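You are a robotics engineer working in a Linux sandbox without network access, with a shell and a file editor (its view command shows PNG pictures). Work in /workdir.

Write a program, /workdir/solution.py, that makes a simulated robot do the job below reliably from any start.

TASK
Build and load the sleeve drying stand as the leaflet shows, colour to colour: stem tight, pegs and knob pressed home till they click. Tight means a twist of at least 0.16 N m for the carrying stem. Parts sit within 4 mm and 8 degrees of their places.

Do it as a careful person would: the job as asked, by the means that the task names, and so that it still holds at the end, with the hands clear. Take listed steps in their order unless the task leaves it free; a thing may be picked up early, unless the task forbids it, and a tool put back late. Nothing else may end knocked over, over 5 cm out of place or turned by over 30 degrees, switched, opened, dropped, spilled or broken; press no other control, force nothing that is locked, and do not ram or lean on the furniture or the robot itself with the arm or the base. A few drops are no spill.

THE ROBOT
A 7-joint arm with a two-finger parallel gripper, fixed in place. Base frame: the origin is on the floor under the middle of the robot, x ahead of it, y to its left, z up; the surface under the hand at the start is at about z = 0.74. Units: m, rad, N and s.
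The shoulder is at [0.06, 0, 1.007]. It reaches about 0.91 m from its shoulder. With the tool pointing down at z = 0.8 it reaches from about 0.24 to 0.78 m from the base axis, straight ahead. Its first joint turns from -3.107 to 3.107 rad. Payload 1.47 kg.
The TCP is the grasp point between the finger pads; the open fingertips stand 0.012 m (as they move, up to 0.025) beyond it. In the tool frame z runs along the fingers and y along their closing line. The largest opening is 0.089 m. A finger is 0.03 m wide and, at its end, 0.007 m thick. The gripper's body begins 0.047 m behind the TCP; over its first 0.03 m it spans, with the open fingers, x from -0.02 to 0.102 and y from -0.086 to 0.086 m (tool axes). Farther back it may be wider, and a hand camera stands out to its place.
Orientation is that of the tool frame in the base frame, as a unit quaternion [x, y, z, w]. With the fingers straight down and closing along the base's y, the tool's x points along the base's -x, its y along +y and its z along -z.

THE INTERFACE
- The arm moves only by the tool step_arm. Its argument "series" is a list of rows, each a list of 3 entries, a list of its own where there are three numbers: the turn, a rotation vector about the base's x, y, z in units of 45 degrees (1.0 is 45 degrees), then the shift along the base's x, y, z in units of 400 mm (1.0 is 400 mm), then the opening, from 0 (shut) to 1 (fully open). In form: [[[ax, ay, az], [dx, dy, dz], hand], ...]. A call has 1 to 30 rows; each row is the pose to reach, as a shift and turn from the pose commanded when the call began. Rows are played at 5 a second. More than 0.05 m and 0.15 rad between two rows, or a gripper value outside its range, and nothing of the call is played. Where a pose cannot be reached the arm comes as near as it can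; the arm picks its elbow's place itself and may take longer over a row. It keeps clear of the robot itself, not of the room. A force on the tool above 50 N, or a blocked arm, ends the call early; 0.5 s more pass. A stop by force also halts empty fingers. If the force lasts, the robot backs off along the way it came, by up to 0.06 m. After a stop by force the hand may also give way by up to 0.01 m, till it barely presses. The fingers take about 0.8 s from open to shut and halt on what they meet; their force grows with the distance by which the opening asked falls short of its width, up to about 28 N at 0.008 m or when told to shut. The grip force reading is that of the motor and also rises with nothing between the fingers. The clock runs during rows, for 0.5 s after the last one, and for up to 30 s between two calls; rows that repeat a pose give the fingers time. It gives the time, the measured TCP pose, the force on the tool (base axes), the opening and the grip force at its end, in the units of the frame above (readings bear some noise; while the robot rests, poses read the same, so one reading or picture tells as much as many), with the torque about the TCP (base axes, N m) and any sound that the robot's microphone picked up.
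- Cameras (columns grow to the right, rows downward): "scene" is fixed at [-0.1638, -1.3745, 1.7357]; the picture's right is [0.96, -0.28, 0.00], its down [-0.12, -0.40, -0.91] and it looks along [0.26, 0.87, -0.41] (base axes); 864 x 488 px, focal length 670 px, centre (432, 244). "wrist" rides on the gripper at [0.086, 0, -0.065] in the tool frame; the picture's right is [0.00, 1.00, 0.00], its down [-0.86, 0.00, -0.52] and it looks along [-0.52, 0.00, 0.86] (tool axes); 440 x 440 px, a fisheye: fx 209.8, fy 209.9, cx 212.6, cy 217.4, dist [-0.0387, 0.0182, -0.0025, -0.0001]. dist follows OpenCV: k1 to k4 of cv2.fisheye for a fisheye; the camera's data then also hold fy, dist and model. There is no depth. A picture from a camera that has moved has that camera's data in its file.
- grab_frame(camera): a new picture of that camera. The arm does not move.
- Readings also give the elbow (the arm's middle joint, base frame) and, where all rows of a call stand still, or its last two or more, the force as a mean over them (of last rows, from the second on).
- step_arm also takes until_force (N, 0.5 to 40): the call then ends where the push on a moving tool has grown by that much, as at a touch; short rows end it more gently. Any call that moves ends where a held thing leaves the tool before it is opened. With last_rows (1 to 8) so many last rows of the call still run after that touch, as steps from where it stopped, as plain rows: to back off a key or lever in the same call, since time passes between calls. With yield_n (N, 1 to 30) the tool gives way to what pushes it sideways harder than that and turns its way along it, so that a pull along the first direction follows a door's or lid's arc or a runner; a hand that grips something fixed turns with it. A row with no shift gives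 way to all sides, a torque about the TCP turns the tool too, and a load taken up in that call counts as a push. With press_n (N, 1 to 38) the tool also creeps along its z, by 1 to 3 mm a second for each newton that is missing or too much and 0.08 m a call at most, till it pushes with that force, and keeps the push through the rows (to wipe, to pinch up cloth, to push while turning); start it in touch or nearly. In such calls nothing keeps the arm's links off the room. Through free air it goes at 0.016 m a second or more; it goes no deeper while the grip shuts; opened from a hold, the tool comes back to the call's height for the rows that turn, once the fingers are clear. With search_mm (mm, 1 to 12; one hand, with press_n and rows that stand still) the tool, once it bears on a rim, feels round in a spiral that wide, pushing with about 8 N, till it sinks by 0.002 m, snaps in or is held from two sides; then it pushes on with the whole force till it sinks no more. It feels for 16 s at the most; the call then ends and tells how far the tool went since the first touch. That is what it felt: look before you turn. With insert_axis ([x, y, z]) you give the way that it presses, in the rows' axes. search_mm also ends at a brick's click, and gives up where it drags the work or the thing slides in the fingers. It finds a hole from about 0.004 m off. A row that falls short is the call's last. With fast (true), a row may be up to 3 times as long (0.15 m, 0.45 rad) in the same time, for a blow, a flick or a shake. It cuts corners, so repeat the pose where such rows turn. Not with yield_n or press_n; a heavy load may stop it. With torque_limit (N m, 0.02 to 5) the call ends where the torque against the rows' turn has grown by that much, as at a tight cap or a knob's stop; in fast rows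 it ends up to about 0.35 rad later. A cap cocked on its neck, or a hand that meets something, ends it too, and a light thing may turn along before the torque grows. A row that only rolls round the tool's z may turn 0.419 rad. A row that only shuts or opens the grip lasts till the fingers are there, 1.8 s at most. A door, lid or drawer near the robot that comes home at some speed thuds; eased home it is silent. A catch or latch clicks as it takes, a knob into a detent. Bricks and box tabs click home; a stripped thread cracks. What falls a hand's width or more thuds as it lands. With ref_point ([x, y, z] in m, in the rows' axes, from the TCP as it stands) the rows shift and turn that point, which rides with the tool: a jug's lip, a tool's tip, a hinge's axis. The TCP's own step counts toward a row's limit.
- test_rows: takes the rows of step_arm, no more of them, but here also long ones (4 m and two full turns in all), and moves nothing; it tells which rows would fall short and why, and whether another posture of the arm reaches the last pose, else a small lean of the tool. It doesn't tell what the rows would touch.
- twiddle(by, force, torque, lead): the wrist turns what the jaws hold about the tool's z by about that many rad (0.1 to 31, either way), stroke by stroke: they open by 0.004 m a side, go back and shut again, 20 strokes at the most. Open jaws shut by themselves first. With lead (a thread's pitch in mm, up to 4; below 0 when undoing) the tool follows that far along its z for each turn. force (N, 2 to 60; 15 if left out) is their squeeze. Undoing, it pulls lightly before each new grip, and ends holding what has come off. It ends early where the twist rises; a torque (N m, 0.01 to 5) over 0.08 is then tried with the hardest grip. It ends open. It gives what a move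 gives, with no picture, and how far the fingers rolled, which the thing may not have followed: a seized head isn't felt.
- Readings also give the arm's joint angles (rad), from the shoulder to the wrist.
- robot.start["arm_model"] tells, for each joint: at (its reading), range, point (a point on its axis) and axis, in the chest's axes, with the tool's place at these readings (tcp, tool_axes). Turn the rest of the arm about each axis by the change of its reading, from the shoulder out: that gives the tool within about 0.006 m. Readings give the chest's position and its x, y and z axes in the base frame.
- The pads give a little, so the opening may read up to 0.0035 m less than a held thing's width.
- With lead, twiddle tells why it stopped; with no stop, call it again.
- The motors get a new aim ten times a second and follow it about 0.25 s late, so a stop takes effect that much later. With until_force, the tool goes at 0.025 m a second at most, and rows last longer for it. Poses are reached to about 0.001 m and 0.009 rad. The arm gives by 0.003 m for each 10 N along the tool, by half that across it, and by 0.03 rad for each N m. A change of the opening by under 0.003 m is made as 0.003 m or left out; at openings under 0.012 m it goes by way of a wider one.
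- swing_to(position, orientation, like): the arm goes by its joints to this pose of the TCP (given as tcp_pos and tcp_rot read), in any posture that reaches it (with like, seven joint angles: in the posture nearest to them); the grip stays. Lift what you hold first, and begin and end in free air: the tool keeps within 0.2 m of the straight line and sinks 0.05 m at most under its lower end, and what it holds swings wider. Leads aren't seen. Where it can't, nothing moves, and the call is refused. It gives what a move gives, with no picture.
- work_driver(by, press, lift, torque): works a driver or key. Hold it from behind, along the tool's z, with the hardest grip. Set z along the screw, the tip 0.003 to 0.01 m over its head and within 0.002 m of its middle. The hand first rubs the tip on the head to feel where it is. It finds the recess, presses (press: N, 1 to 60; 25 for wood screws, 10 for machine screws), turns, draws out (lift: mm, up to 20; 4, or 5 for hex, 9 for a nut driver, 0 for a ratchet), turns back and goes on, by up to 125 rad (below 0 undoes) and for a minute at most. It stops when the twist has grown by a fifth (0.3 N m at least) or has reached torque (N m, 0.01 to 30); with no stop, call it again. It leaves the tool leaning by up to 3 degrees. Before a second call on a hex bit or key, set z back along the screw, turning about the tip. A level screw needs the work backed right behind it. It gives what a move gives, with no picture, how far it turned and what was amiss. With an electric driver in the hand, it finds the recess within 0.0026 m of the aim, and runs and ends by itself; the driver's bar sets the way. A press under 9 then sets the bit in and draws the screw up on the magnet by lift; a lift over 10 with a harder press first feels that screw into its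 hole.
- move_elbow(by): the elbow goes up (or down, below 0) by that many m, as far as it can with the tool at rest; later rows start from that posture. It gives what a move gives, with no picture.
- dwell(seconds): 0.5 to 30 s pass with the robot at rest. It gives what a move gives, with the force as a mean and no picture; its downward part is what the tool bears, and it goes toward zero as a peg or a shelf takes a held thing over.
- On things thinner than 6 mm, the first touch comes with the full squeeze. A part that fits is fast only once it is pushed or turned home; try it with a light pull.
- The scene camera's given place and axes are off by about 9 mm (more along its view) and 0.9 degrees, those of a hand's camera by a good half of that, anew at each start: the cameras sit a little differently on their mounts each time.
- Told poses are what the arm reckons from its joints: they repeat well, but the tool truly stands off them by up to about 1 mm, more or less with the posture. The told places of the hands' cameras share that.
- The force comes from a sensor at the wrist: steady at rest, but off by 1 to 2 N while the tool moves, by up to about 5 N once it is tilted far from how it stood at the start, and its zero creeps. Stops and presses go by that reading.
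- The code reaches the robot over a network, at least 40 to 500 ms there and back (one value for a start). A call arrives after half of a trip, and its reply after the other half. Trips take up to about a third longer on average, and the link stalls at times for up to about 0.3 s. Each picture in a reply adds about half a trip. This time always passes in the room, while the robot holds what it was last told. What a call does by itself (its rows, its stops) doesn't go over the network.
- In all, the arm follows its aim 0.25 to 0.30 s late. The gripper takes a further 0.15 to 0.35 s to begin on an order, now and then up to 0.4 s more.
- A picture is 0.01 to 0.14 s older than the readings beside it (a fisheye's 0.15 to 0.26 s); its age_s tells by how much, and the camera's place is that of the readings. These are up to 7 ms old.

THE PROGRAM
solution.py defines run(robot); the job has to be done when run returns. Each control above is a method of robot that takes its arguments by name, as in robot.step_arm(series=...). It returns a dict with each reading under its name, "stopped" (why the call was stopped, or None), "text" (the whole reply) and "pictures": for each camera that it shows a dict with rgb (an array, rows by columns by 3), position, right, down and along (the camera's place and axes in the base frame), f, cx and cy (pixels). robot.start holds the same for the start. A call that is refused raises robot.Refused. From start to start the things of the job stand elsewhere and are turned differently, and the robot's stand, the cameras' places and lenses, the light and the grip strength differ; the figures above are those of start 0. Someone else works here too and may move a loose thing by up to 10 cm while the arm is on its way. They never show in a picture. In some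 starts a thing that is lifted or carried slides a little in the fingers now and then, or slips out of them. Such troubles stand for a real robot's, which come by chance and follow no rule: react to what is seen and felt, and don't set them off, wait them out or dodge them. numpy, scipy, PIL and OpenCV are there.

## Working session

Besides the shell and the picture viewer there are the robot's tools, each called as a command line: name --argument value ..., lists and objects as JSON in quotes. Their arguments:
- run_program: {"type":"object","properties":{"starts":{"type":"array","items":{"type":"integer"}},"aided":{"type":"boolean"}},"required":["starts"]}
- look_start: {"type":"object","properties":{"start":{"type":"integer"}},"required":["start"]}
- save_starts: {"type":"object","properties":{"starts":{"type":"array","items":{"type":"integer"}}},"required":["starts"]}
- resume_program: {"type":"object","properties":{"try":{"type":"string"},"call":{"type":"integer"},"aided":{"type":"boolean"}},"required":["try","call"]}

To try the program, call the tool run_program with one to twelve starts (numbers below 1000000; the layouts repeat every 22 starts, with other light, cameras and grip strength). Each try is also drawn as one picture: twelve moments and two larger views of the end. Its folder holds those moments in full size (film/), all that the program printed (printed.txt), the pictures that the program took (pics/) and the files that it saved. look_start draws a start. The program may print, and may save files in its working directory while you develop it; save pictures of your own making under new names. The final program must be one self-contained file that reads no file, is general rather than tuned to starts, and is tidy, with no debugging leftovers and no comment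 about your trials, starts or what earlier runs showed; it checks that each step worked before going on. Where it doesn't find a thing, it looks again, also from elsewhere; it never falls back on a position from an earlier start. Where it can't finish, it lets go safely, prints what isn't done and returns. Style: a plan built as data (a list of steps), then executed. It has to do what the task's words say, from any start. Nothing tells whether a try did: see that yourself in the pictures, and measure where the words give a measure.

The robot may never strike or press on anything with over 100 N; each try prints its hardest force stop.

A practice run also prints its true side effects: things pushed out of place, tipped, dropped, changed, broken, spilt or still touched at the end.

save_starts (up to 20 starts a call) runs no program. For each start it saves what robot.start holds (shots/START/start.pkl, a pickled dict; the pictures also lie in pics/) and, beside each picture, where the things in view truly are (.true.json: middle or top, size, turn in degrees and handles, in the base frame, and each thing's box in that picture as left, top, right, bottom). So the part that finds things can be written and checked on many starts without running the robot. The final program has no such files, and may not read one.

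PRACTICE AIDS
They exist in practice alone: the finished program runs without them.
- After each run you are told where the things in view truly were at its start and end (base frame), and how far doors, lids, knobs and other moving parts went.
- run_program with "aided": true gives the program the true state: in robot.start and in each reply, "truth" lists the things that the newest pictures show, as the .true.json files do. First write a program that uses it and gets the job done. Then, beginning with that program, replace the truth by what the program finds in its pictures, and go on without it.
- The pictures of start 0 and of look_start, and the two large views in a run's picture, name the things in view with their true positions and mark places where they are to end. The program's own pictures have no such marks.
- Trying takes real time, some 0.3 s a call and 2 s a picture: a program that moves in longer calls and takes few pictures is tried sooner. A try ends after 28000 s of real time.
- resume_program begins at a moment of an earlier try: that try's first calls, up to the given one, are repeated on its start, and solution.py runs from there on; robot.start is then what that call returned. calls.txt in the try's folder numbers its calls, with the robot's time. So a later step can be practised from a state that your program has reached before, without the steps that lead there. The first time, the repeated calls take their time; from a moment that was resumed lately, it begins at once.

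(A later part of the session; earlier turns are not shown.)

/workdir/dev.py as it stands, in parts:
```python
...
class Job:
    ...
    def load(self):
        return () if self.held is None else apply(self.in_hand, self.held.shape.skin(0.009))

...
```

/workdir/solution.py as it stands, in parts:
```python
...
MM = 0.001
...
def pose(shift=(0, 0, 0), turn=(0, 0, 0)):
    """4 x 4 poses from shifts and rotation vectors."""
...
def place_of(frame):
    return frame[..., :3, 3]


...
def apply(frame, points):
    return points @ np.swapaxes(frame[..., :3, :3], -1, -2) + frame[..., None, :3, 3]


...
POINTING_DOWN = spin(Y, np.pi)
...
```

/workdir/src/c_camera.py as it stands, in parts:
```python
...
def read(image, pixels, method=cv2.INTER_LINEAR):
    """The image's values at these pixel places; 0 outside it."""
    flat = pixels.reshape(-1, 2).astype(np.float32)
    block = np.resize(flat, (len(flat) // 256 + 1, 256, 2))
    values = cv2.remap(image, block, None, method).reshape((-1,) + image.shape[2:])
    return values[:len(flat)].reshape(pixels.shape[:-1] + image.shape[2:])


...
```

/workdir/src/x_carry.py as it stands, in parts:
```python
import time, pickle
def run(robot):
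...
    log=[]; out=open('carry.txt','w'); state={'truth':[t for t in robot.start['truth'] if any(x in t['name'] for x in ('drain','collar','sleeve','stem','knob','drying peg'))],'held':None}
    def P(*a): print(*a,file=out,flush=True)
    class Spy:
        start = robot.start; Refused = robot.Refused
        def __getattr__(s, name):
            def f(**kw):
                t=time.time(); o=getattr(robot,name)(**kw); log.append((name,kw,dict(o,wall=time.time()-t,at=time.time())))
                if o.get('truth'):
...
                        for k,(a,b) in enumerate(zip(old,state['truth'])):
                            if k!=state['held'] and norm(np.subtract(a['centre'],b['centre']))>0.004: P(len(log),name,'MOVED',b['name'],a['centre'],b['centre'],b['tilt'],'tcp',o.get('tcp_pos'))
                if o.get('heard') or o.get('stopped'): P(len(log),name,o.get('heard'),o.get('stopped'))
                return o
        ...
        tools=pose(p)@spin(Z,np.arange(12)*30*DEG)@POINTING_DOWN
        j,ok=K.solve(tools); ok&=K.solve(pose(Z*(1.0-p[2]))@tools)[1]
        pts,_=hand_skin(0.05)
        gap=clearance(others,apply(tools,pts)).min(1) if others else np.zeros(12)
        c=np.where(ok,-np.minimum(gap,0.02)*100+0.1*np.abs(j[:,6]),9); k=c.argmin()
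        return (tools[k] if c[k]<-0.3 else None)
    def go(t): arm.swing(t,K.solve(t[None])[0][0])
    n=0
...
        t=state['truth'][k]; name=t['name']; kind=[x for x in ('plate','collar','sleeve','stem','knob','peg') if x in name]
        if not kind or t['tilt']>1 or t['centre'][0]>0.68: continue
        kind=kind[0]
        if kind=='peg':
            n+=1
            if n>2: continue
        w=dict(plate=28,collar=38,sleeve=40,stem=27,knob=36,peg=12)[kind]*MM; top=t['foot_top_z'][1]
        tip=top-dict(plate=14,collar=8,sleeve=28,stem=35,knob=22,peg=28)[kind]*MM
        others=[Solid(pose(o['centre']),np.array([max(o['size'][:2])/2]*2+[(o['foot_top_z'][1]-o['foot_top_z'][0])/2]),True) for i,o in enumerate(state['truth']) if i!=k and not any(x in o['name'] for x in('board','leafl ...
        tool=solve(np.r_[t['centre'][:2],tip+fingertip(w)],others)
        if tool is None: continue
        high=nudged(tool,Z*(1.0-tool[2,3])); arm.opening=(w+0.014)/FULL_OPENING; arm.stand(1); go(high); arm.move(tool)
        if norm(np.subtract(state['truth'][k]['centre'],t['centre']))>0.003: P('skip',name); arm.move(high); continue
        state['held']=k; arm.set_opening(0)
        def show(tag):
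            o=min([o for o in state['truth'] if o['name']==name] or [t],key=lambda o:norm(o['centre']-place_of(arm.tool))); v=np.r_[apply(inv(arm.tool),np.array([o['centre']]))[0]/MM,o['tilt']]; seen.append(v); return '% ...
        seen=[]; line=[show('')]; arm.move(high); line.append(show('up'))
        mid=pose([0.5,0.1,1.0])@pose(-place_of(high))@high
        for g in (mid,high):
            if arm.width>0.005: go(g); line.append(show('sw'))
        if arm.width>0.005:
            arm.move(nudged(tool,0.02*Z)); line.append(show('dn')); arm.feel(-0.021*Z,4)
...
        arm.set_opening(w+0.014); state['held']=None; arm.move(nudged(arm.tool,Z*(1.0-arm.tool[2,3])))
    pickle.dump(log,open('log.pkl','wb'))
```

run_program --starts '[1,2,5,7,8,10]' --aided true

```text
start 1: the program crashed; ended at 134 s after 67 calls; force stops 0; side effects: none; picture: runs/014_start1/film.png
truly, at the start (base frame, m): drain plate middle [0.513, 0.522, 0.759], turned 15.0 degrees; pink drip collar middle [0.328, 0.189, 0.754], turned -79.0 degrees; pink washed sleeve middle [0.352, -0.164, 0.799], turned -124.0 degrees; blue drip collar middle [0.349, 0.411, 0.754], turned -109.0 degrees; blue washed sleeve middle [0.563, 0.008, 0.799], turned -79.0 degrees; yellow drip collar middle [0.555, 0.226, 0.754], turned -89.0 degrees; yellow washed sleeve middle [0.48, -0.08, 0.799], turned 107.0 degrees; green drip collar middle [0.235, 0.416, 0.75], turned 83.0 degrees; green washed sleeve middle [0.272, 0.01, 0.799], turned 72.0 degrees; carrying stem middle [0.535, -0.17, 0.807], turned -90.0 degrees; red knob middle [0.522, 0.336, 0.764], turned -38.0 degrees; drying peg middle [0.395, 0.515, 0.806], turned -90.0 degrees; drying peg middle [0.395, 0.457, 0.806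], turned -90.0 degrees; drying peg middle [0.395, 0.399, 0.806], turned -90.0 degrees; drying peg middle [0.395, 0.341, 0.806], turned -90.0 degrees; drying stand work board middle [0.42, 0.17, 0.754], turned -90.0 degrees
truly, at the end (base frame, m): drain plate middle [0.513, 0.522, 0.759], turned 15.0 degrees; pink drip collar middle [0.327, 0.189, 0.754], turned -79.0 degrees; pink washed sleeve middle [0.352, -0.164, 0.799], turned -124.0 degrees; blue drip collar middle [0.349, 0.411, 0.754], turned -109.0 degrees; blue washed sleeve middle [0.562, 0.008, 0.799], turned -78.0 degrees; yellow drip collar middle [0.555, 0.224, 0.754], turned -88.0 degrees; yellow washed sleeve middle [0.481, -0.079, 0.799], turned 107.0 degrees; green drip collar middle [0.235, 0.416, 0.75], turned 83.0 degrees; green washed sleeve middle [0.272, 0.01, 0.799], turned 72.0 degrees; carrying stem middle [0.535, -0.17, 0.807], turned -90.0 degrees; red knob middle [0.522, 0.336, 0.764], turned -38.0 degrees; drying peg middle [0.395, 0.515, 0.806], turned -90.0 degrees; drying peg middle [0.395, 0.457, 0.806], turned -90.0 degrees; drying peg middle [0.395, 0.399, 0.806], turned -90.0 degrees; drying peg middle [0.395, 0.341, 0.806], turned -90.0 degrees; yellow duster middle [0.764, -0.232, 0.763], its own corners [[0.669, -0.16, 0.741], [0.698, -0.243, 0.741], [0.69, -0.335, 0.746], [0.827, -0.185, 0.741]], 26% lying open
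Traceback (most recent call last):
  File "solution.py", line 351, in run
    high=nudged(tool,Z*(1.0-tool[2,3])); arm.opening=(w+0.014)/FULL_OPENING; arm.stand(1); go(high); arm.move(tool)
                                                                                           ~~^^^^^^
  File "solution.py", line 337, in go
    def go(t): arm.swing(t,K.solve(t[None])[0][0])
               ~~~~~~~~~^^^^^^^^^^^^^^^^^^^^^^^^^^
  File "solution.py", line 298, in swing
    return self.call("swing_to", position=place_of(goal).tolist(), like=joints.tolist(),
           ~~~~~~~~~^^^^^^^^^^^^^^^^^^^^^^^^^^^^^^^^^^^^^^^^^^^^^^^^^^^^^^^^^^^^^^^^^^^^
  File "solution.py", line 265, in call
    self.reading = getattr(self.robot, control)(**arguments)
                   ~~~~~~~~~~~~~~~~~~~~~~~~~~~~^^^^^^^^^^^^^
  File "solution.py", line 325, in f
    if k!=state['held'] and norm(np.subtract(a['centre'],b['centre']))>0.004: P(len(log),name,'MOVED',b['name'],a['centre'],b['centre'],b['tilt'],'tcp',o.get('tcp_pos'))
                                                                                                                                        ~^^^^^^^^
KeyError: 'tilt'

start 2: the program crashed; ended at 107 s after 54 calls; force stops 0; side effects: none; picture: runs/014_start2/film.png
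truly, at the start (base frame, m): drain plate middle [0.684, 0.426, 0.759], turned -80.0 degrees; pink drip collar middle [0.406, 0.286, 0.754], turned -78.0 degrees; pink washed sleeve middle [0.478, -0.276, 0.799], turned -100.0 degrees; blue drip collar middle [0.508, 0.481, 0.754], turned 89.0 degrees; blue washed sleeve middle [0.607, -0.062, 0.799], turned -117.0 degrees; yellow drip collar middle [0.478, 0.262, 0.754], turned -20.0 degrees; yellow washed sleeve middle [0.577, -0.246, 0.799], turned -96.0 degrees; green drip collar middle [0.427, 0.444, 0.754], turned 115.0 degrees; green washed sleeve middle [0.439, -0.059, 0.799], turned -28.0 degrees; carrying stem middle [0.685, -0.22, 0.807], turned -90.0 degrees; red knob middle [0.469, 0.087, 0.764], turned -105.0 degrees; drying peg middle [0.545, 0.465, 0.806], turned -90.0 degrees; drying peg middle [0.545, 0.407, 0.806], turned -90.0 degrees; drying peg middle [0.545, 0.349, 0.806], turned -90.0 degrees; drying peg middle [0.545, 0.291, 0.806], turned -90.0 degrees; drying stand work board middle [0.57, 0.12, 0.754], turned -90.0 degrees
truly, at the end (base frame, m): drain plate middle [0.684, 0.426, 0.759], turned -80.0 degrees; pink drip collar middle [0.405, 0.287, 0.754], turned -79.0 degrees; pink washed sleeve middle [0.476, -0.277, 0.799], turned -102.0 degrees; blue drip collar middle [0.508, 0.481, 0.754], turned 89.0 degrees; blue washed sleeve middle [0.607, -0.065, 0.799], turned -116.0 degrees; yellow drip collar middle [0.477, 0.263, 0.754], turned -23.0 degrees; yellow washed sleeve middle [0.577, -0.246, 0.799], turned -96.0 degrees; green drip collar middle [0.427, 0.444, 0.754], turned 115.0 degrees; green washed sleeve middle [0.439, -0.059, 0.799], turned -28.0 degrees; carrying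 stem middle [0.685, -0.22, 0.807], turned -90.0 degrees; red knob middle [0.469, 0.087, 0.764], turned -105.0 degrees; drying peg middle [0.545, 0.465, 0.806], turned -90.0 degrees; drying peg middle [0.545, 0.407, 0.806], turned -90.0 degrees; drying peg middle [0.545, 0.349, 0.806], turned -90.0 degrees; drying peg middle [0.545, 0.291, 0.806], turned -90.0 degrees; yellow duster middle [0.914, -0.282, 0.763], its own corners [[0.819, -0.21, 0.741], [0.848, -0.293, 0.741], [0.84, -0.385, 0.746], [0.977, -0.235, 0.741]], 26% lying open
Traceback (most recent call last):
  File "solution.py", line 351, in run
    high=nudged(tool,Z*(1.0-tool[2,3])); arm.opening=(w+0.014)/FULL_OPENING; arm.stand(1); go(high); arm.move(tool)
                                                                                           ~~^^^^^^
  File "solution.py", line 337, in go
    def go(t): arm.swing(t,K.solve(t[None])[0][0])
               ~~~~~~~~~^^^^^^^^^^^^^^^^^^^^^^^^^^
  File "solution.py", line 298, in swing
    return self.call("swing_to", position=place_of(goal).tolist(), like=joints.tolist(),
           ~~~~~~~~~^^^^^^^^^^^^^^^^^^^^^^^^^^^^^^^^^^^^^^^^^^^^^^^^^^^^^^^^^^^^^^^^^^^^
  File "solution.py", line 265, in call
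    self.reading = getattr(self.robot, control)(**arguments)
                   ~~~~~~~~~~~~~~~~~~~~~~~~~~~~^^^^^^^^^^^^^
  File "solution.py", line 325, in f
    if k!=state['held'] and norm(np.subtract(a['centre'],b['centre']))>0.004: P(len(log),name,'MOVED',b['name'],a['centre'],b['centre'],b['tilt'],'tcp',o.get('tcp_pos'))
                                                                                                                                        ~^^^^^^^^
KeyError: 'tilt'

start 5: the program crashed; ended at 158 s after 80 calls; force stops 0; side effects: none; picture: runs/014_start5/film.png
truly, at the start (base frame, m): drain plate middle [0.564, 0.391, 0.759], turned -77.0 degrees; pink drip collar middle [0.336, 0.095, 0.754], turned 0.0 degrees; pink washed sleeve middle [0.5, -0.172, 0.799], turned -107.0 degrees; blue drip collar middle [0.285, 0.304, 0.75], turned 161.0 degrees; blue washed sleeve middle [0.301, -0.005, 0.799], turned -28.0 degrees; yellow drip collar middle [0.556, 0.232, 0.754], turned -53.0 degrees; yellow washed sleeve middle [0.433, -0.244, 0.799], turned -159.0 degrees; green drip collar middle [0.356, 0.478, 0.751], turned 166.0 degrees; green washed sleeve middle [0.638, -0.09, 0.799], turned 162.0 degrees; carrying stem middle [0.585, -0.27, 0.807], turned -90.0 degrees; red knob middle [0.609, 0.072, 0.764], turned -80.0 degrees; drying peg middle [0.445, 0.415, 0.806], turned -90.0 degrees; drying peg middle [0.445, 0.357, 0.806], turned -90.0 degrees; drying peg middle [0.445, 0.299, 0.806], turned -90.0 degrees; drying peg middle [0.445, 0.241, 0.806], turned -90.0 degrees; drying stand foot middle [0.5, 0.07, 0.776], turned -90.0 degrees
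truly, at the end (base frame, m): drain plate middle [0.565, 0.392, 0.759], turned -77.0 degrees; pink washed sleeve middle [0.499, -0.172, 0.799], turned -108.0 degrees; blue washed sleeve middle [0.301, -0.005, 0.799], turned -28.0 degrees; yellow drip collar middle [0.557, 0.233, 0.754], turned -52.0 degrees; yellow washed sleeve middle [0.434, -0.245, 0.799], turned -159.0 degrees; green washed sleeve middle [0.685, -0.091, 0.783], turned 150.0 degrees; carrying stem middle [0.585, -0.27, 0.807], turned -90.0 degrees; red knob middle [0.609, 0.072, 0.764], turned -80.0 degrees; drying peg middle [0.445, 0.415, 0.806], turned -90.0 degrees; drying peg middle [0.445, 0.357, 0.806], turned -90.0 degrees; drying peg middle [0.445, 0.299, 0.806], turned -90.0 degrees; drying peg middle [0.445, 0.241, 0.806], turned -90.0 degrees; yellow duster middle [0.814, -0.332, 0.763], its own corners [[0.719, -0.259, 0.741], [0.748, -0.343, 0.741], [0.74, -0.434, 0.746], [0.877, -0.285, 0.741]], 26% lying open; drying stand foot middle [0.5, 0.07, 0.776], turned -90.0 degrees; battery pack A middle [1.007, -0.243, 0.911], turned -80.0 degrees; drying stand leaflet middle [0.809, 0.059, 0.873], turned -92.0 degrees
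Traceback (most recent call last):
  File "solution.py", line 351, in run
    high=nudged(tool,Z*(1.0-tool[2,3])); arm.opening=(w+0.014)/FULL_OPENING; arm.stand(1); go(high); arm.move(tool)
                                                                                           ~~^^^^^^
  File "solution.py", line 337, in go
    def go(t): arm.swing(t,K.solve(t[None])[0][0])
               ~~~~~~~~~^^^^^^^^^^^^^^^^^^^^^^^^^^
  File "solution.py", line 298, in swing
    return self.call("swing_to", position=place_of(goal).tolist(), like=joints.tolist(),
           ~~~~~~~~~^^^^^^^^^^^^^^^^^^^^^^^^^^^^^^^^^^^^^^^^^^^^^^^^^^^^^^^^^^^^^^^^^^^^
  File "solution.py", line 265, in call
    self.reading = getattr(self.robot, control)(**arguments)
                   ~~~~~~~~~~~~~~~~~~~~~~~~~~~~^^^^^^^^^^^^^
  File "solution.py", line 325, in f
    if k!=state['held'] and norm(np.subtract(a['centre'],b['centre']))>0.004: P(len(log),name,'MOVED',b['name'],a['centre'],b['centre'],b['tilt'],'tcp',o.get('tcp_pos'))
                                                                                                                                        ~^^^^^^^^
KeyError: 'tilt'

start 7: the program crashed; ended at 123 s after 58 calls; force stops 0; side effects: none; picture: runs/014_start7/film.png
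truly, at the start (base frame, m): drain plate middle [0.548, 0.541, 0.759], turned 84.0 degrees; pink drip collar middle [0.48, 0.38, 0.754], turned 125.0 degrees; pink washed sleeve middle [0.264, -0.118, 0.799], turned -92.0 degrees; blue drip collar middle [0.309, 0.504, 0.754], turned -27.0 degrees; blue washed sleeve middle [0.405, 0.031, 0.799], turned -139.0 degrees; yellow drip collar middle [0.572, 0.29, 0.754], turned 136.0 degrees; yellow washed sleeve middle [0.26, -0.039, 0.799], turned -43.0 degrees; green drip collar middle [0.365, 0.626, 0.752], turned 163.0 degrees; green washed sleeve middle [0.32, 0.041, 0.799], turned -6.0 degrees; carrying stem middle [0.535, -0.12, 0.807], turned -90.0 degrees; red knob middle [0.291, 0.314, 0.764], turned 155.0 degrees; drying peg middle [0.395, 0.565, 0.806], turned -90.0 degrees; drying peg middle [0.395, 0.507, 0.806], turned -90.0 degrees; drying peg middle [0.395, 0.449, 0.806], turned -90.0 degrees; drying peg middle [0.395, 0.391, 0.806], turned -90.0 degrees; drying stand foot middle [0.45, 0.22, 0.776], turned -90.0 degrees
truly, at the end (base frame, m): drain plate middle [0.548, 0.541, 0.759], turned 84.0 degrees; pink drip collar middle [0.445, 0.426, 0.754], turned 123.0 degrees; pink washed sleeve middle [0.264, -0.118, 0.799], turned -92.0 degrees; blue drip collar middle [0.307, 0.506, 0.754], turned -27.0 degrees; blue washed sleeve middle [0.406, 0.03, 0.799], turned -139.0 degrees; yellow drip collar middle [0.572, 0.29, 0.754], turned 137.0 degrees; yellow washed sleeve middle [0.26, -0.039, 0.799], turned -43.0 degrees; green drip collar middle [0.365, 0.626, 0.752], turned 163.0 degrees; green washed sleeve middle [0.32, 0.041, 0.799], turned -5.0 degrees; carrying stem middle [0.535, -0.12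, 0.807], turned -90.0 degrees; red knob middle [0.291, 0.314, 0.764], turned 155.0 degrees; drying peg middle [0.395, 0.565, 0.806], turned -90.0 degrees; drying peg middle [0.395, 0.507, 0.806], turned -90.0 degrees; drying peg middle [0.395, 0.449, 0.806], turned -90.0 degrees; drying peg middle [0.395, 0.391, 0.806], turned -90.0 degrees; yellow duster middle [0.764, -0.182, 0.763], its own corners [[0.669, -0.11, 0.741], [0.698, -0.193, 0.741], [0.69, -0.285, 0.746], [0.827, -0.135, 0.741]], 26% lying open
Traceback (most recent call last):
  File "solution.py", line 351, in run
    high=nudged(tool,Z*(1.0-tool[2,3])); arm.opening=(w+0.014)/FULL_OPENING; arm.stand(1); go(high); arm.move(tool)
                                                                                           ~~^^^^^^
  File "solution.py", line 337, in go
    def go(t): arm.swing(t,K.solve(t[None])[0][0])
               ~~~~~~~~~^^^^^^^^^^^^^^^^^^^^^^^^^^
  File "solution.py", line 298, in swing
    return self.call("swing_to", position=place_of(goal).tolist(), like=joints.tolist(),
           ~~~~~~~~~^^^^^^^^^^^^^^^^^^^^^^^^^^^^^^^^^^^^^^^^^^^^^^^^^^^^^^^^^^^^^^^^^^^^
  File "solution.py", line 265, in call
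    self.reading = getattr(self.robot, control)(**arguments)
                   ~~~~~~~~~~~~~~~~~~~~~~~~~~~~^^^^^^^^^^^^^
  File "solution.py", line 325, in f
    if k!=state['held'] and norm(np.subtract(a['centre'],b['centre']))>0.004: P(len(log),name,'MOVED',b['name'],a['centre'],b['centre'],b['tilt'],'tcp',o.get('tcp_pos'))
                                                                                                                                        ~^^^^^^^^
KeyError: 'tilt'

start 8: the program crashed; ended at 53 s after 28 calls; force stops 0; side effects: none; picture: runs/014_start8/film.png
truly, at the start (base frame, m): drain plate middle [0.611, 0.371, 0.759], turned -119.0 degrees; pink drip collar middle [0.358, 0.217, 0.754], turned -137.0 degrees; pink washed sleeve middle [0.546, -0.234, 0.799], turned -173.0 degrees; blue drip collar middle [0.448, 0.388, 0.754], turned -110.0 degrees; blue washed sleeve middle [0.488, -0.031, 0.799], turned 157.0 degrees; yellow drip collar middle [0.423, -0.008, 0.754], turned 74.0 degrees; yellow washed sleeve middle [0.393, -0.143, 0.799], turned 31.0 degrees; green drip collar middle [0.366, 0.525, 0.752], turned -138.0 degrees; green washed sleeve middle [0.676, -0.013, 0.799], turned -72.0 degrees; carrying stem middle [0.635, -0.22, 0.807], turned -90.0 degrees; red knob middle [0.382, 0.096, 0.764], turned 51.0 degrees; drying peg middle [0.495, 0.465, 0.806], turned -90.0 degrees; drying peg middle [0.495, 0.407, 0.806], turned -90.0 degrees; drying peg middle [0.495, 0.349, 0.806], turned -90.0 degrees; drying peg middle [0.495, 0.291, 0.806], turned -90.0 degrees; drying stand work board middle [0.52, 0.12, 0.754], turned -90.0 degrees
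truly, at the end (base frame, m): drain plate middle [0.609, 0.371, 0.759], turned -126.0 degrees; pink drip collar middle [0.357, 0.218, 0.754], turned -136.0 degrees; pink washed sleeve middle [0.546, -0.234, 0.799], turned -173.0 degrees; blue drip collar middle [0.448, 0.388, 0.754], turned -110.0 degrees; blue washed sleeve middle [0.488, -0.031, 0.799], turned 157.0 degrees; yellow washed sleeve middle [0.393, -0.143, 0.799], turned 31.0 degrees; green drip collar middle [0.366, 0.525, 0.752], turned -138.0 degrees; green washed sleeve middle [0.676, -0.013, 0.799], turned -72.0 degrees; carrying stem middle [0.635, -0.22, 0.807], turned -90.0 degrees; red knob middle [0.382, 0.096, 0.764], turned 51.0 degrees; drying peg middle [0.495, 0.465, 0.806], turned -90.0 degrees; drying peg middle [0.495, 0.407, 0.806], turned -90.0 degrees; drying peg middle [0.495, 0.349, 0.806], turned -90.0 degrees; drying peg middle [0.495, 0.291, 0.806], turned -90.0 degrees; yellow duster middle [0.864, -0.282, 0.763], its own corners [[0.769, -0.21, 0.741], [0.798, -0.293, 0.741], [0.79, -0.385, 0.746], [0.927, -0.235, 0.741]], 26% lying open; drying stand foot middle [0.55, 0.12, 0.776], turned -90.0 degrees
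Traceback (most recent call last):
  File "solution.py", line 351, in run
    high=nudged(tool,Z*(1.0-tool[2,3])); arm.opening=(w+0.014)/FULL_OPENING; arm.stand(1); go(high); arm.move(tool)
                                                                                           ~~^^^^^^
  File "solution.py", line 337, in go
    def go(t): arm.swing(t,K.solve(t[None])[0][0])
               ~~~~~~~~~^^^^^^^^^^^^^^^^^^^^^^^^^^
  File "solution.py", line 298, in swing
    return self.call("swing_to", position=place_of(goal).tolist(), like=joints.tolist(),
           ~~~~~~~~~^^^^^^^^^^^^^^^^^^^^^^^^^^^^^^^^^^^^^^^^^^^^^^^^^^^^^^^^^^^^^^^^^^^^
  File "solution.py", line 265, in call
    self.reading = getattr(self.robot, control)(**arguments)
                   ~~~~~~~~~~~~~~~~~~~~~~~~~~~~^^^^^^^^^^^^^
  File "solution.py", line 325, in f
    if k!=state['held'] and norm(np.subtract(a['centre'],b['centre']))>0.004: P(len(log),name,'MOVED',b['name'],a['centre'],b['centre'],b['tilt'],'tcp',o.get('tcp_pos'))
                                                                                                                                        ~^^^^^^^^
KeyError: 'tilt'

start 10: the program crashed; ended at 136 s after 67 calls; force stops 0; side effects: none; picture: runs/014_start10/film.png
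truly, at the start (base frame, m): drain plate middle [0.592, 0.516, 0.759], turned 98.0 degrees; pink drip collar middle [0.355, 0.33, 0.754], turned -90.0 degrees; pink washed sleeve middle [0.587, -0.056, 0.799], turned 97.0 degrees; blue drip collar middle [0.339, 0.537, 0.754], turned -146.0 degrees; blue washed sleeve middle [0.483, -0.012, 0.799], turned -175.0 degrees; yellow drip collar middle [0.382, 0.076, 0.754], turned -65.0 degrees; yellow washed sleeve middle [0.595, -0.251, 0.79], turned 166.0 degrees; green drip collar middle [0.324, 0.466, 0.754], turned -115.0 degrees; green washed sleeve middle [0.635, 0.122, 0.799], turned 103.0 degrees; carrying stem middle [0.585, -0.17, 0.807], turned -90.0 degrees; red knob middle [0.365, 0.164, 0.764], turned 113.0 degrees; drying peg middle [0.445, 0.515, 0.806], turned -90.0 degrees; drying peg middle [0.445, 0.457, 0.806], turned -90.0 degrees; drying peg middle [0.445, 0.399, 0.806], turned -90.0 degrees; drying peg middle [0.445, 0.341, 0.806], turned -90.0 degrees; drying stand foot middle [0.5, 0.17, 0.776], turned -90.0 degrees
truly, at the end (base frame, m): drain plate middle [0.592, 0.516, 0.759], turned 98.0 degrees; pink drip collar middle [0.355, 0.33, 0.754], turned -90.0 degrees; pink washed sleeve middle [0.587, -0.057, 0.799], turned 97.0 degrees; blue drip collar middle [0.341, 0.536, 0.754], turned -145.0 degrees; blue washed sleeve middle [0.483, -0.013, 0.799], turned -175.0 degrees; yellow drip collar middle [0.383, 0.076, 0.754], turned -64.0 degrees; yellow washed sleeve middle [0.595, -0.251, 0.79], turned 166.0 degrees; green drip collar middle [0.324, 0.466, 0.754], turned -115.0 degrees; green washed sleeve middle [0.635, 0.122, 0.799], turned 103.0 degrees; carrying stem middle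 [0.585, -0.17, 0.807], turned -90.0 degrees; red knob middle [0.365, 0.164, 0.764], turned 113.0 degrees; drying peg middle [0.445, 0.457, 0.806], turned -90.0 degrees; drying peg middle [0.445, 0.399, 0.806], turned -90.0 degrees; drying peg middle [0.445, 0.341, 0.806], turned -90.0 degrees; yellow duster middle [0.814, -0.232, 0.763], its own corners [[0.719, -0.16, 0.741], [0.748, -0.243, 0.741], [0.74, -0.335, 0.746], [0.877, -0.185, 0.741]], 26% lying open; battery pack A middle [1.007, -0.144, 0.911], turned -80.0 degrees
Traceback (most recent call last):
  File "solution.py", line 351, in run
    high=nudged(tool,Z*(1.0-tool[2,3])); arm.opening=(w+0.014)/FULL_OPENING; arm.stand(1); go(high); arm.move(tool)
                                                                                           ~~^^^^^^
  File "solution.py", line 337, in go
    def go(t): arm.swing(t,K.solve(t[None])[0][0])
               ~~~~~~~~~^^^^^^^^^^^^^^^^^^^^^^^^^^
  File "solution.py", line 298, in swing
    return self.call("swing_to", position=place_of(goal).tolist(), like=joints.tolist(),
           ~~~~~~~~~^^^^^^^^^^^^^^^^^^^^^^^^^^^^^^^^^^^^^^^^^^^^^^^^^^^^^^^^^^^^^^^^^^^^
  File "solution.py", line 265, in call
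    self.reading = getattr(self.robot, control)(**arguments)
                   ~~~~~~~~~~~~~~~~~~~~~~~~~~~~^^^^^^^^^^^^^
  File "solution.py", line 325, in f
    if k!=state['held'] and norm(np.subtract(a['centre'],b['centre']))>0.004: P(len(log),name,'MOVED',b['name'],a['centre'],b['centre'],b['tilt'],'tcp',o.get('tcp_pos'))
                                                                                                                                        ~^^^^^^^^
KeyError: 'tilt'
```

```bash
cd /workdir; for r in runs/014*; do echo == $r; cut -c1-200 $r/carry.txt | grep -v 'changed by as much' | sed 's/, /,/g'; done; python3 - <<'E'
import pickle,glob,collections,time
for r in sorted(glob.glob('runs/014*')):
    L=pickle.load(open(r+'/log.pkl','rb'))
    print(r,len(L),time.ctime(L[0][2]['at']),time.ctime(L[-1][2]['at']),L[-1][2]['time'],sum(o['wall'] for _,_,o in L))
E
```

```text
== runs/014_start1
7 swing_to MOVED drying stand foot [0.42,0.17,0.754] [0.45,0.17,0.776] 0 tcp [0.4995,0.101,0.9999]
8 swing_to MOVED drying stand work board [0.45,0.17,0.776] [0.42,0.17,0.754] 0 tcp [0.3283,0.1892,0.9996]
10 pink drip collar [0,0,20] t0 w36 up[1,0,20] t0 w36 sw[0,0,20] t0 w36 sw[0,1,21] t0 w36 dn[0,0,20] t0 w36 [0.327,0.189,0.754] 0
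15 swing_to MOVED drying stand foot [0.42,0.17,0.754] [0.45,0.17,0.776] 0 tcp [0.3515,-0.1641,1.0003]
16 step_arm MOVED drying stand work board [0.45,0.17,0.776] [0.42,0.17,0.754] 0 tcp [0.3518,-0.1641,0.8445]
19 step_arm MOVED drying stand foot [0.42,0.17,0.754] [0.45,0.17,0.776] 0 tcp [0.3518,-0.164,1.0009]
22 step_arm MOVED drying stand work board [0.45,0.17,0.776] [0.42,0.17,0.754] 0 tcp [0.3525,-0.1641,0.8648]
23 pink washed sleeve [0,0,45] t0 w40 up[-1,0,45] t0 w40 sw[-1,0,46] t0 w40 sw[0,0,45] t0 w40 dn[-1,0,45] t0 w40 [0.352,-0.163,0.799] 0
26 step_arm MOVED drying stand foot [0.42,0.17,0.754] [0.45,0.17,0.776] 0 tcp [0.3523,-0.1635,0.9993]
28 swing_to MOVED drying stand leaflet [0.45,0.17,0.776] [0.731,0.099,0.873] 0 tcp [0.5623,0.0066,1.0003]
33 swing_to MOVED drying stand foot [0.731,0.099,0.873] [0.45,0.17,0.776] 0 tcp [0.5001,0.0999,0.9995]
34 swing_to MOVED drying stand leaflet [0.45,0.17,0.776] [0.731,0.099,0.873] 0 tcp [0.5638,0.0061,0.9999]
36 blue washed sleeve [-1,1,45] t1 w39 up[-1,1,45] t1 w39 sw[-1,1,45] t1 w39 sw[-1,1,45] t1 w39 dn[0,1,45] t2 w39 [0.562,0.009,0.799] 1
41 swing_to MOVED drying stand foot [0.731,0.099,0.873] [0.45,0.17,0.776] 0 tcp [0.5554,0.2252,0.9996]
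49 yellow drip collar [0,0,22] t0 w36 up[0,0,22] t0 w36 sw[0,0,22] t0 w36 sw[0,0,22] t0 w36 dn[-1,0,22] t0 w36 [0.555,0.224,0.754] 0
54 swing_to MOVED drying stand leaflet [0.45,0.17,0.776] [0.731,0.099,0.873] 0 tcp [0.4809,-0.0795,1.0001]
55 step_arm MOVED drying stand foot [0.731,0.099,0.873] [0.45,0.17,0.776] 0 tcp [0.4798,-0.0807,0.8449]
62 yellow washed sleeve [1,0,46] t1 w38 up[1,0,46] t1 w38 sw[1,0,46] t1 w38 sw[1,0,46] t1 w38 dn[1,-1,46] t1 w38 [0.481,-0.08,0.799] 0
65 step_arm MOVED drying stand leaflet [0.45,0.17,0.776] [0.731,0.099,0.873] 0 tcp [0.4799,-0.08,1.0008]
66 step_arm MOVED drying stand foot [0.731,0.099,0.873] [0.45,0.17,0.776] 0 tcp [0.4799,-0.08,1.0006]
== runs/014_start10
2 swing_to MOVED drying stand work board [0.5,0.17,0.776] [0.47,0.17,0.754] 0 tcp [0.3551,0.3298,0.9995]
7 swing_to MOVED drying stand foot [0.47,0.17,0.754] [0.5,0.17,0.776] 0 tcp [0.4995,0.1008,1.0001]
8 swing_to MOVED drying stand work board [0.5,0.17,0.776] [0.47,0.17,0.754] 0 tcp [0.3557,0.3296,0.9996]
10 pink drip collar [0,0,22] t0 w36 up[1,0,21] t0 w36 sw[0,-1,21] t0 w36 sw[0,1,22] t0 w36 dn[0,0,22] t0 w36 [0.355,0.33,0.754] 0
15 swing_to MOVED drying stand foot [0.47,0.17,0.754] [0.5,0.17,0.776] 0 tcp [0.5869,-0.0548,0.9996]
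23 pink washed sleeve [0,0,46] t1 w40 up[0,0,46] t1 w40 sw[0,0,47] t1 w40 sw[0,0,46] t1 w40 dn[0,0,47] t1 w40 [0.587,-0.058,0.799] 1
28 swing_to MOVED wax pot [0.5,0.17,0.776] [0.697,0.52,0.771] 0 tcp [0.3398,0.5362,0.9989]
33 swing_to MOVED drying stand foot [0.697,0.52,0.771] [0.5,0.17,0.776] 0 tcp [0.5002,0.1009,1.0003]
34 swing_to MOVED wax pot [0.5,0.17,0.776] [0.697,0.52,0.771] 0 tcp [0.3379,0.5387,1.0002]
36 blue drip collar [0,1,22] t0 w36 up[0,1,22] t0 w36 sw[-1,0,22] t0 w36 sw[-1,0,22] t0 w36 dn[0,0,22] t0 w36 [0.34,0.535,0.754] 0
41 swing_to MOVED drying stand foot [0.697,0.52,0.771] [0.5,0.17,0.776] 0 tcp [0.4827,-0.0127,1.0008]
49 blue washed sleeve [0,1,45] t1 w39 up[0,0,46] t1 w39 sw[0,0,45] t1 w39 sw[0,0,45] t1 w39 dn[-1,0,45] t1 w39 [0.483,-0.013,0.799] 1
54 swing_to MOVED drying stand work board [0.5,0.17,0.776] [0.47,0.17,0.754] 0 tcp [0.3817,0.0763,0.9995]
59 swing_to MOVED drying stand foot [0.47,0.17,0.754] [0.5,0.17,0.776] 0 tcp [0.5007,0.0999,1.0002]
60 swing_to MOVED drying stand work board [0.5,0.17,0.776] [0.47,0.17,0.754] 0 tcp [0.3812,0.0764,0.9996]
62 yellow drip collar [0,0,22] t0 w37 up[0,0,22] t0 w37 sw[0,0,21] t0 w37 sw[0,1,22] t0 w37 dn[1,0,22] t0 w37 [0.383,0.076,0.754] 0
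== runs/014_start2
7 swing_to MOVED drying stand foot [0.57,0.12,0.754] [0.6,0.12,0.776] 0 tcp [0.4996,0.1006,1.0001]
8 swing_to MOVED drying stand work board [0.6,0.12,0.776] [0.57,0.12,0.754] 0 tcp [0.4071,0.2845,1.0002]
10 pink drip collar [0,0,21] t0 w36 up[0,0,21] t0 w36 sw[-1,0,21] t0 w36 sw[0,-1,21] t0 w36 dn[0,0,21] t0 w36 [0.405,0.287,0.754] 0
23 pink washed sleeve [0,0,46] t0 w38 up[0,1,46] t0 w38 sw[1,0,46] t0 w38 sw[0,0,46] t0 w38 dn[0,1,49] t1 w38 [0.477,-0.278,0.799] 1
36 blue washed sleeve [-1,0,46] t1 w39 up[0,1,45] t1 w39 sw[0,0,45] t1 w39 sw[-1,1,46] t1 w39 dn[-1,0,45] t1 w39 [0.607,-0.064,0.799] 1
41 swing_to MOVED drying stand work board [0.6,0.12,0.776] [0.57,0.12,0.754] 0 tcp [0.4775,0.2631,1.0003]
46 swing_to MOVED drying stand foot [0.57,0.12,0.754] [0.6,0.12,0.776] 0 tcp [0.5002,0.1,1.0005]
47 swing_to MOVED drying stand work board [0.6,0.12,0.776] [0.57,0.12,0.754] 0 tcp [0.4785,0.2613,1.0001]
49 yellow drip collar [0,0,21] t0 w35 up[0,0,21] t0 w35 sw[0,0,21] t0 w35 sw[-1,0,21] t0 w35 dn[-1,0,18] t0 w35 [0.477,0.263,0.756] 0
== runs/014_start5
2 swing_to MOVED wax pot [0.5,0.07,0.776] [0.697,0.42,0.771] 0 tcp [0.5644,0.3914,1.0003]
7 swing_to MOVED drying stand foot [0.697,0.42,0.771] [0.5,0.07,0.776] 0 tcp [0.4998,0.0992,1.0003]
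8 swing_to MOVED wax pot [0.5,0.07,0.776] [0.697,0.42,0.771] 0 tcp [0.5643,0.3903,0.9999]
10 drain plate [0,1,20] t0 w27 up[1,0,20] t0 w27 sw[1,1,20] t0 w27 sw[1,0,20] t0 w27 dn[1,0,20] t0 w27 [0.565,0.392,0.759] 0
15 swing_to MOVED drying stand work board [0.697,0.42,0.771] [0.47,0.07,0.754] 0 tcp [0.3357,0.0949,0.9999]
20 swing_to MOVED drying stand foot [0.47,0.07,0.754] [0.5,0.07,0.776] 0 tcp [0.4993,0.1001,1.0003]
21 swing_to MOVED drying stand work board [0.5,0.07,0.776] [0.47,0.07,0.754] 0 tcp [0.336,0.0951,0.9998]
23 pink drip collar [-1,0,22] t0 w36 up[-1,0,22] t0 w36 sw[0,0,21] t0 w36 sw[0,0,22] t0 w36 dn[0,0,21] t0 w36 [0.336,0.095,0.754] 0
28 swing_to MOVED drying stand foot [0.47,0.07,0.754] [0.5,0.07,0.776] 0 tcp [0.5002,-0.1714,1.0002]
36 pink washed sleeve [0,0,46] t1 w38 up[0,0,46] t1 w38 sw[-1,0,45] t1 w38 sw[-1,0,46] t1 w38 dn[-1,-1,46] t1 w38 [0.499,-0.172,0.799] 1
41 swing_to MOVED green touch-up pot [0.5,0.07,0.776] [0.697,0.34,0.775] 0 tcp [0.5564,0.2305,1.0]
42 step_arm MOVED drying stand foot [0.697,0.34,0.775] [0.5,0.07,0.776] 0 tcp [0.5551,0.2338,0.775]
45 step_arm MOVED green touch-up pot [0.5,0.07,0.776] [0.697,0.34,0.775] 0 tcp [0.5564,0.2322,1.0004]
46 swing_to MOVED drying stand foot [0.697,0.34,0.775] [0.5,0.07,0.776] 0 tcp [0.4996,0.0998,1.0001]
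47 swing_to MOVED green touch-up pot [0.5,0.07,0.776] [0.697,0.34,0.775] 0 tcp [0.5554,0.2309,1.0005]
48 step_arm MOVED drying stand foot [0.697,0.34,0.775] [0.5,0.07,0.776] 0 tcp [0.5562,0.233,0.7953]
49 yellow drip collar [-1,1,21] t0 w38 up[0,0,21] t0 w38 sw[-1,0,21] t0 w38 sw[1,0,21] t0 w38 dn[0,0,21] t0 w38 [0.557,0.233,0.754] 0
52 step_arm MOVED green touch-up pot [0.5,0.07,0.776] [0.697,0.34,0.775] 0 tcp [0.5568,0.2333,1.0002]
54 swing_to MOVED drying stand foot [0.697,0.34,0.775] [0.5,0.07,0.776] 0 tcp [0.4342,-0.2435,1.0003]
55 step_arm MOVED drying stand work board [0.5,0.07,0.776] [0.47,0.07,0.754] 0 tcp [0.4317,-0.244,0.8443]
58 step_arm MOVED drying stand foot [0.47,0.07,0.754] [0.5,0.07,0.776] 0 tcp [0.4332,-0.2442,1.0007]
61 step_arm MOVED drying stand work board [0.5,0.07,0.776] [0.47,0.07,0.754] 0 tcp [0.4321,-0.2451,0.865]
62 yellow washed sleeve [1,0,45] t0 w40 up[2,1,46] t0 w40 sw[1,0,46] t0 w40 sw[1,1,45] t0 w40 dn[2,0,46] t0 w40 [0.434,-0.245,0.799] 0
65 step_arm MOVED drying stand foot [0.47,0.07,0.754] [0.5,0.07,0.776] 0 tcp [0.4328,-0.2447,0.9998]
67 swing_to MOVED drying stand leaflet [0.5,0.07,0.776] [0.809,0.059,0.873] 0 tcp [0.6391,-0.0897,1.0003]
72 swing_to MOVED drying stand foot [0.809,0.059,0.873] [0.5,0.07,0.776] 0 tcp [0.4994,0.1003,1.0004]
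73 swing_to MOVED drying stand leaflet [0.5,0.07,0.776] [0.809,0.059,0.873] 0 tcp [0.638,-0.0889,1.0001]
75 green washed sleeve [1,0,46] t1 w40 up[1,0,46] t1 w40 sw[2,0,45] t1 w40 sw[1,0,46] t1 w40 dn[2,-1,46] t1 w40 [0.64,-0.091,0.799] 1
== runs/014_start7
3 step_arm MOVED pink drip collar [0.48,0.38,0.754] [0.445,0.426,0.754] 0 tcp [0.4798,0.3798,0.775]
skip pink drip collar
6 swing_to MOVED drying stand work board [0.45,0.22,0.776] [0.42,0.22,0.754] 0 tcp [0.3085,0.5039,1.0005]
11 swing_to MOVED drying stand foot [0.42,0.22,0.754] [0.45,0.22,0.776] 0 tcp [0.5,0.1007,0.9994]
12 swing_to MOVED drying stand work board [0.45,0.22,0.776] [0.42,0.22,0.754] 0 tcp [0.3106,0.503,1.0006]
14 blue drip collar [1,0,21] t0 w38 up[0,0,20] t0 w38 sw[0,0,20] t0 w38 sw[1,0,21] t0 w38 dn[1,0,20] t0 w38 [0.307,0.506,0.754] 0
19 swing_to MOVED drying stand foot [0.42,0.22,0.754] [0.45,0.22,0.776] 0 tcp [0.4049,0.0308,1.0001]
27 blue washed sleeve [0,0,46] t0 w39 up[0,1,46] t1 w39 sw[0,1,45] t1 w39 sw[-1,0,45] t0 w39 dn[0,0,46] t1 w39 [0.405,0.03,0.799] 1
32 swing_to MOVED drying stand leaflet [0.45,0.22,0.776] [0.783,0.215,0.873] 0 tcp [0.5719,0.2903,1.0006]
33 step_arm MOVED drying stand foot [0.783,0.215,0.873] [0.45,0.22,0.776] 0 tcp [0.5721,0.2899,0.7746]
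36 step_arm MOVED drying stand leaflet [0.45,0.22,0.776] [0.783,0.215,0.873] 0 tcp [0.5718,0.2899,0.9999]
37 swing_to MOVED drying stand foot [0.783,0.215,0.873] [0.45,0.22,0.776] 0 tcp [0.4996,0.0998,0.9999]
38 swing_to MOVED drying stand leaflet [0.45,0.22,0.776] [0.783,0.215,0.873] 0 tcp [0.5722,0.2904,1.0004]
39 step_arm MOVED drying stand foot [0.783,0.215,0.873] [0.45,0.22,0.776] 0 tcp [0.5712,0.2902,0.7948]
40 yellow drip collar [0,0,21] t0 w36 up[0,0,21] t0 w36 sw[0,0,21] t0 w36 sw[0,0,20] t0 w36 dn[0,0,21] t0 w36 [0.572,0.29,0.754] 0
43 step_arm MOVED drying stand leaflet [0.45,0.22,0.776] [0.783,0.215,0.873] 0 tcp [0.5715,0.2896,1.0007]
45 swing_to MOVED drying stand work board [0.783,0.215,0.873] [0.42,0.22,0.754] 0 tcp [0.3193,0.0408,0.9995]
50 swing_to MOVED drying stand foot [0.42,0.22,0.754] [0.45,0.22,0.776] 0 tcp [0.4995,0.0992,0.9996]
51 swing_to MOVED drying stand work board [0.45,0.22,0.776] [0.42,0.22,0.754] 0 tcp [0.3204,0.0412,1.0]
53 green washed sleeve [0,0,46] t0 w39 up[-1,0,46] t0 w39 sw[0,0,46] t0 w39 sw[-1,0,46] t0 w39 dn[-1,0,46] t0 w39 [0.32,0.041,0.799] 0
== runs/014_start8
2 swing_to MOVED green touch-up pot [0.52,0.12,0.754] [0.747,0.39,0.775] 0 tcp [0.6113,0.3707,1.0001]
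7 swing_to MOVED drying stand foot [0.747,0.39,0.775] [0.55,0.12,0.776] 0 tcp [0.4999,0.0997,1.0004]
8 swing_to MOVED green touch-up pot [0.55,0.12,0.776] [0.747,0.39,0.775] 0 tcp [0.6112,0.3713,0.9994]
9 step_arm thud stopped in row 5: the held thing left the tool; the commanded pose is now the measured one
10 drain plate [0,-1,20] t0 w27 up[1,-1,20] t0 w27 sw[0,0,20] t0 w27 sw[0,0,20] t0 w27 dn[-3,-1,109] t0 w0 [0.609,0.371,0.759] 0
15 swing_to MOVED drying stand work board [0.747,0.39,0.775] [0.52,0.12,0.754] 0 tcp [0.3577,0.2172,0.9998]
20 swing_to MOVED drying stand foot [0.52,0.12,0.754] [0.55,0.12,0.776] 0 tcp [0.5003,0.0988,0.9997]
21 swing_to MOVED drying stand work board [0.55,0.12,0.776] [0.52,0.12,0.754] 0 tcp [0.3591,0.2165,1.0]
23 pink drip collar [0,0,21] t0 w37 up[-1,0,21] t0 w37 sw[0,0,21] t0 w37 sw[0,0,21] t0 w37 dn[0,0,21] t0 w37 [0.357,0.218,0.754] 0Traceback (most recent call last):
  File "<stdin>", line 3, in <module>
FileNotFoundError: [Errno 2] No such file or directory: 'runs/014_start1/log.pkl'
```

```bash
cd /workdir; python3 - <<'E'
s=open('src/x_carry.py').read()
s=s.replace("""                    old=state['truth']; state['truth']=o['truth']
                    if len(old)==len(o['truth']):""","""                    old=state['truth']; state['truth']=[t for t in o['truth'] if any(x in t['name'] for x in ('drain','collar','sleeve','stem','knob','drying peg'))]
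                    if len(old)==len(state['truth']):""").replace("zip(old,o['truth'])","zip(old,state['truth'])")
s=s.replace("state={'truth':robot.start['truth'],'held':None}","state={'truth':[t for t in robot.start['truth'] if any(x in t['name'] for x in ('drain','collar','sleeve','stem','knob','drying peg'))],'held':None}")
s=s.replace("for k,t in enumerate(robot.start['truth']):\n        t=state['truth'][k];","for k in range(14,-1,-1):\n        if len(state['truth'])<15: P('short list'); go(pose([0.48,0.09,1.01])@POINTING_DOWN)\n        if len(state['truth'])<15: continue\n        t=state['truth'][k];")
s=s.replace("o=state['truth'][k]; return '%s%s t%d w%.0f'%(tag,(apply(inv(arm.tool),np.array([o['centre']]))[0]/MM).round().astype(int).tolist(),o['tilt'],arm.width/MM)",
"o=min([o for o in state['truth'] if o['name']==name] or [t],key=lambda o:norm(o['centre']-place_of(arm.tool))); v=np.r_[apply(inv(arm.tool),np.array([o['centre']]))[0]/MM,o['tilt']]; seen.append(v); return '%s%s w%.0f'%(tag,v.round().astype(int).tolist(),arm.width/MM)")
s=s.replace("        line=[show('')]","        seen=[]; line=[show('')]")
s=s.replace("P(len(log),name,' '.join(line),state['truth'][k]['centre'],state['truth'][k]['tilt'])","P(len(log),name,*([' '.join(line),[(o['centre'],o['tilt']) for o in state['truth'] if o['name']==name][:1]] if np.ptp(seen,axis=0).max()>2.2 else ['ok']))")
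s=s.replace("def run(robot):","def run(robot):\n    try: run2(robot)\n    except Exception as e: print(repr(e))\ndef run2(robot):")
open('src/x_carry.py','w').write(s)
E
cat src/a_*.py src/b_*.py src/x_carry.py > solution.py; python3 -m py_compile solution.py
```

```text
(no output)
```

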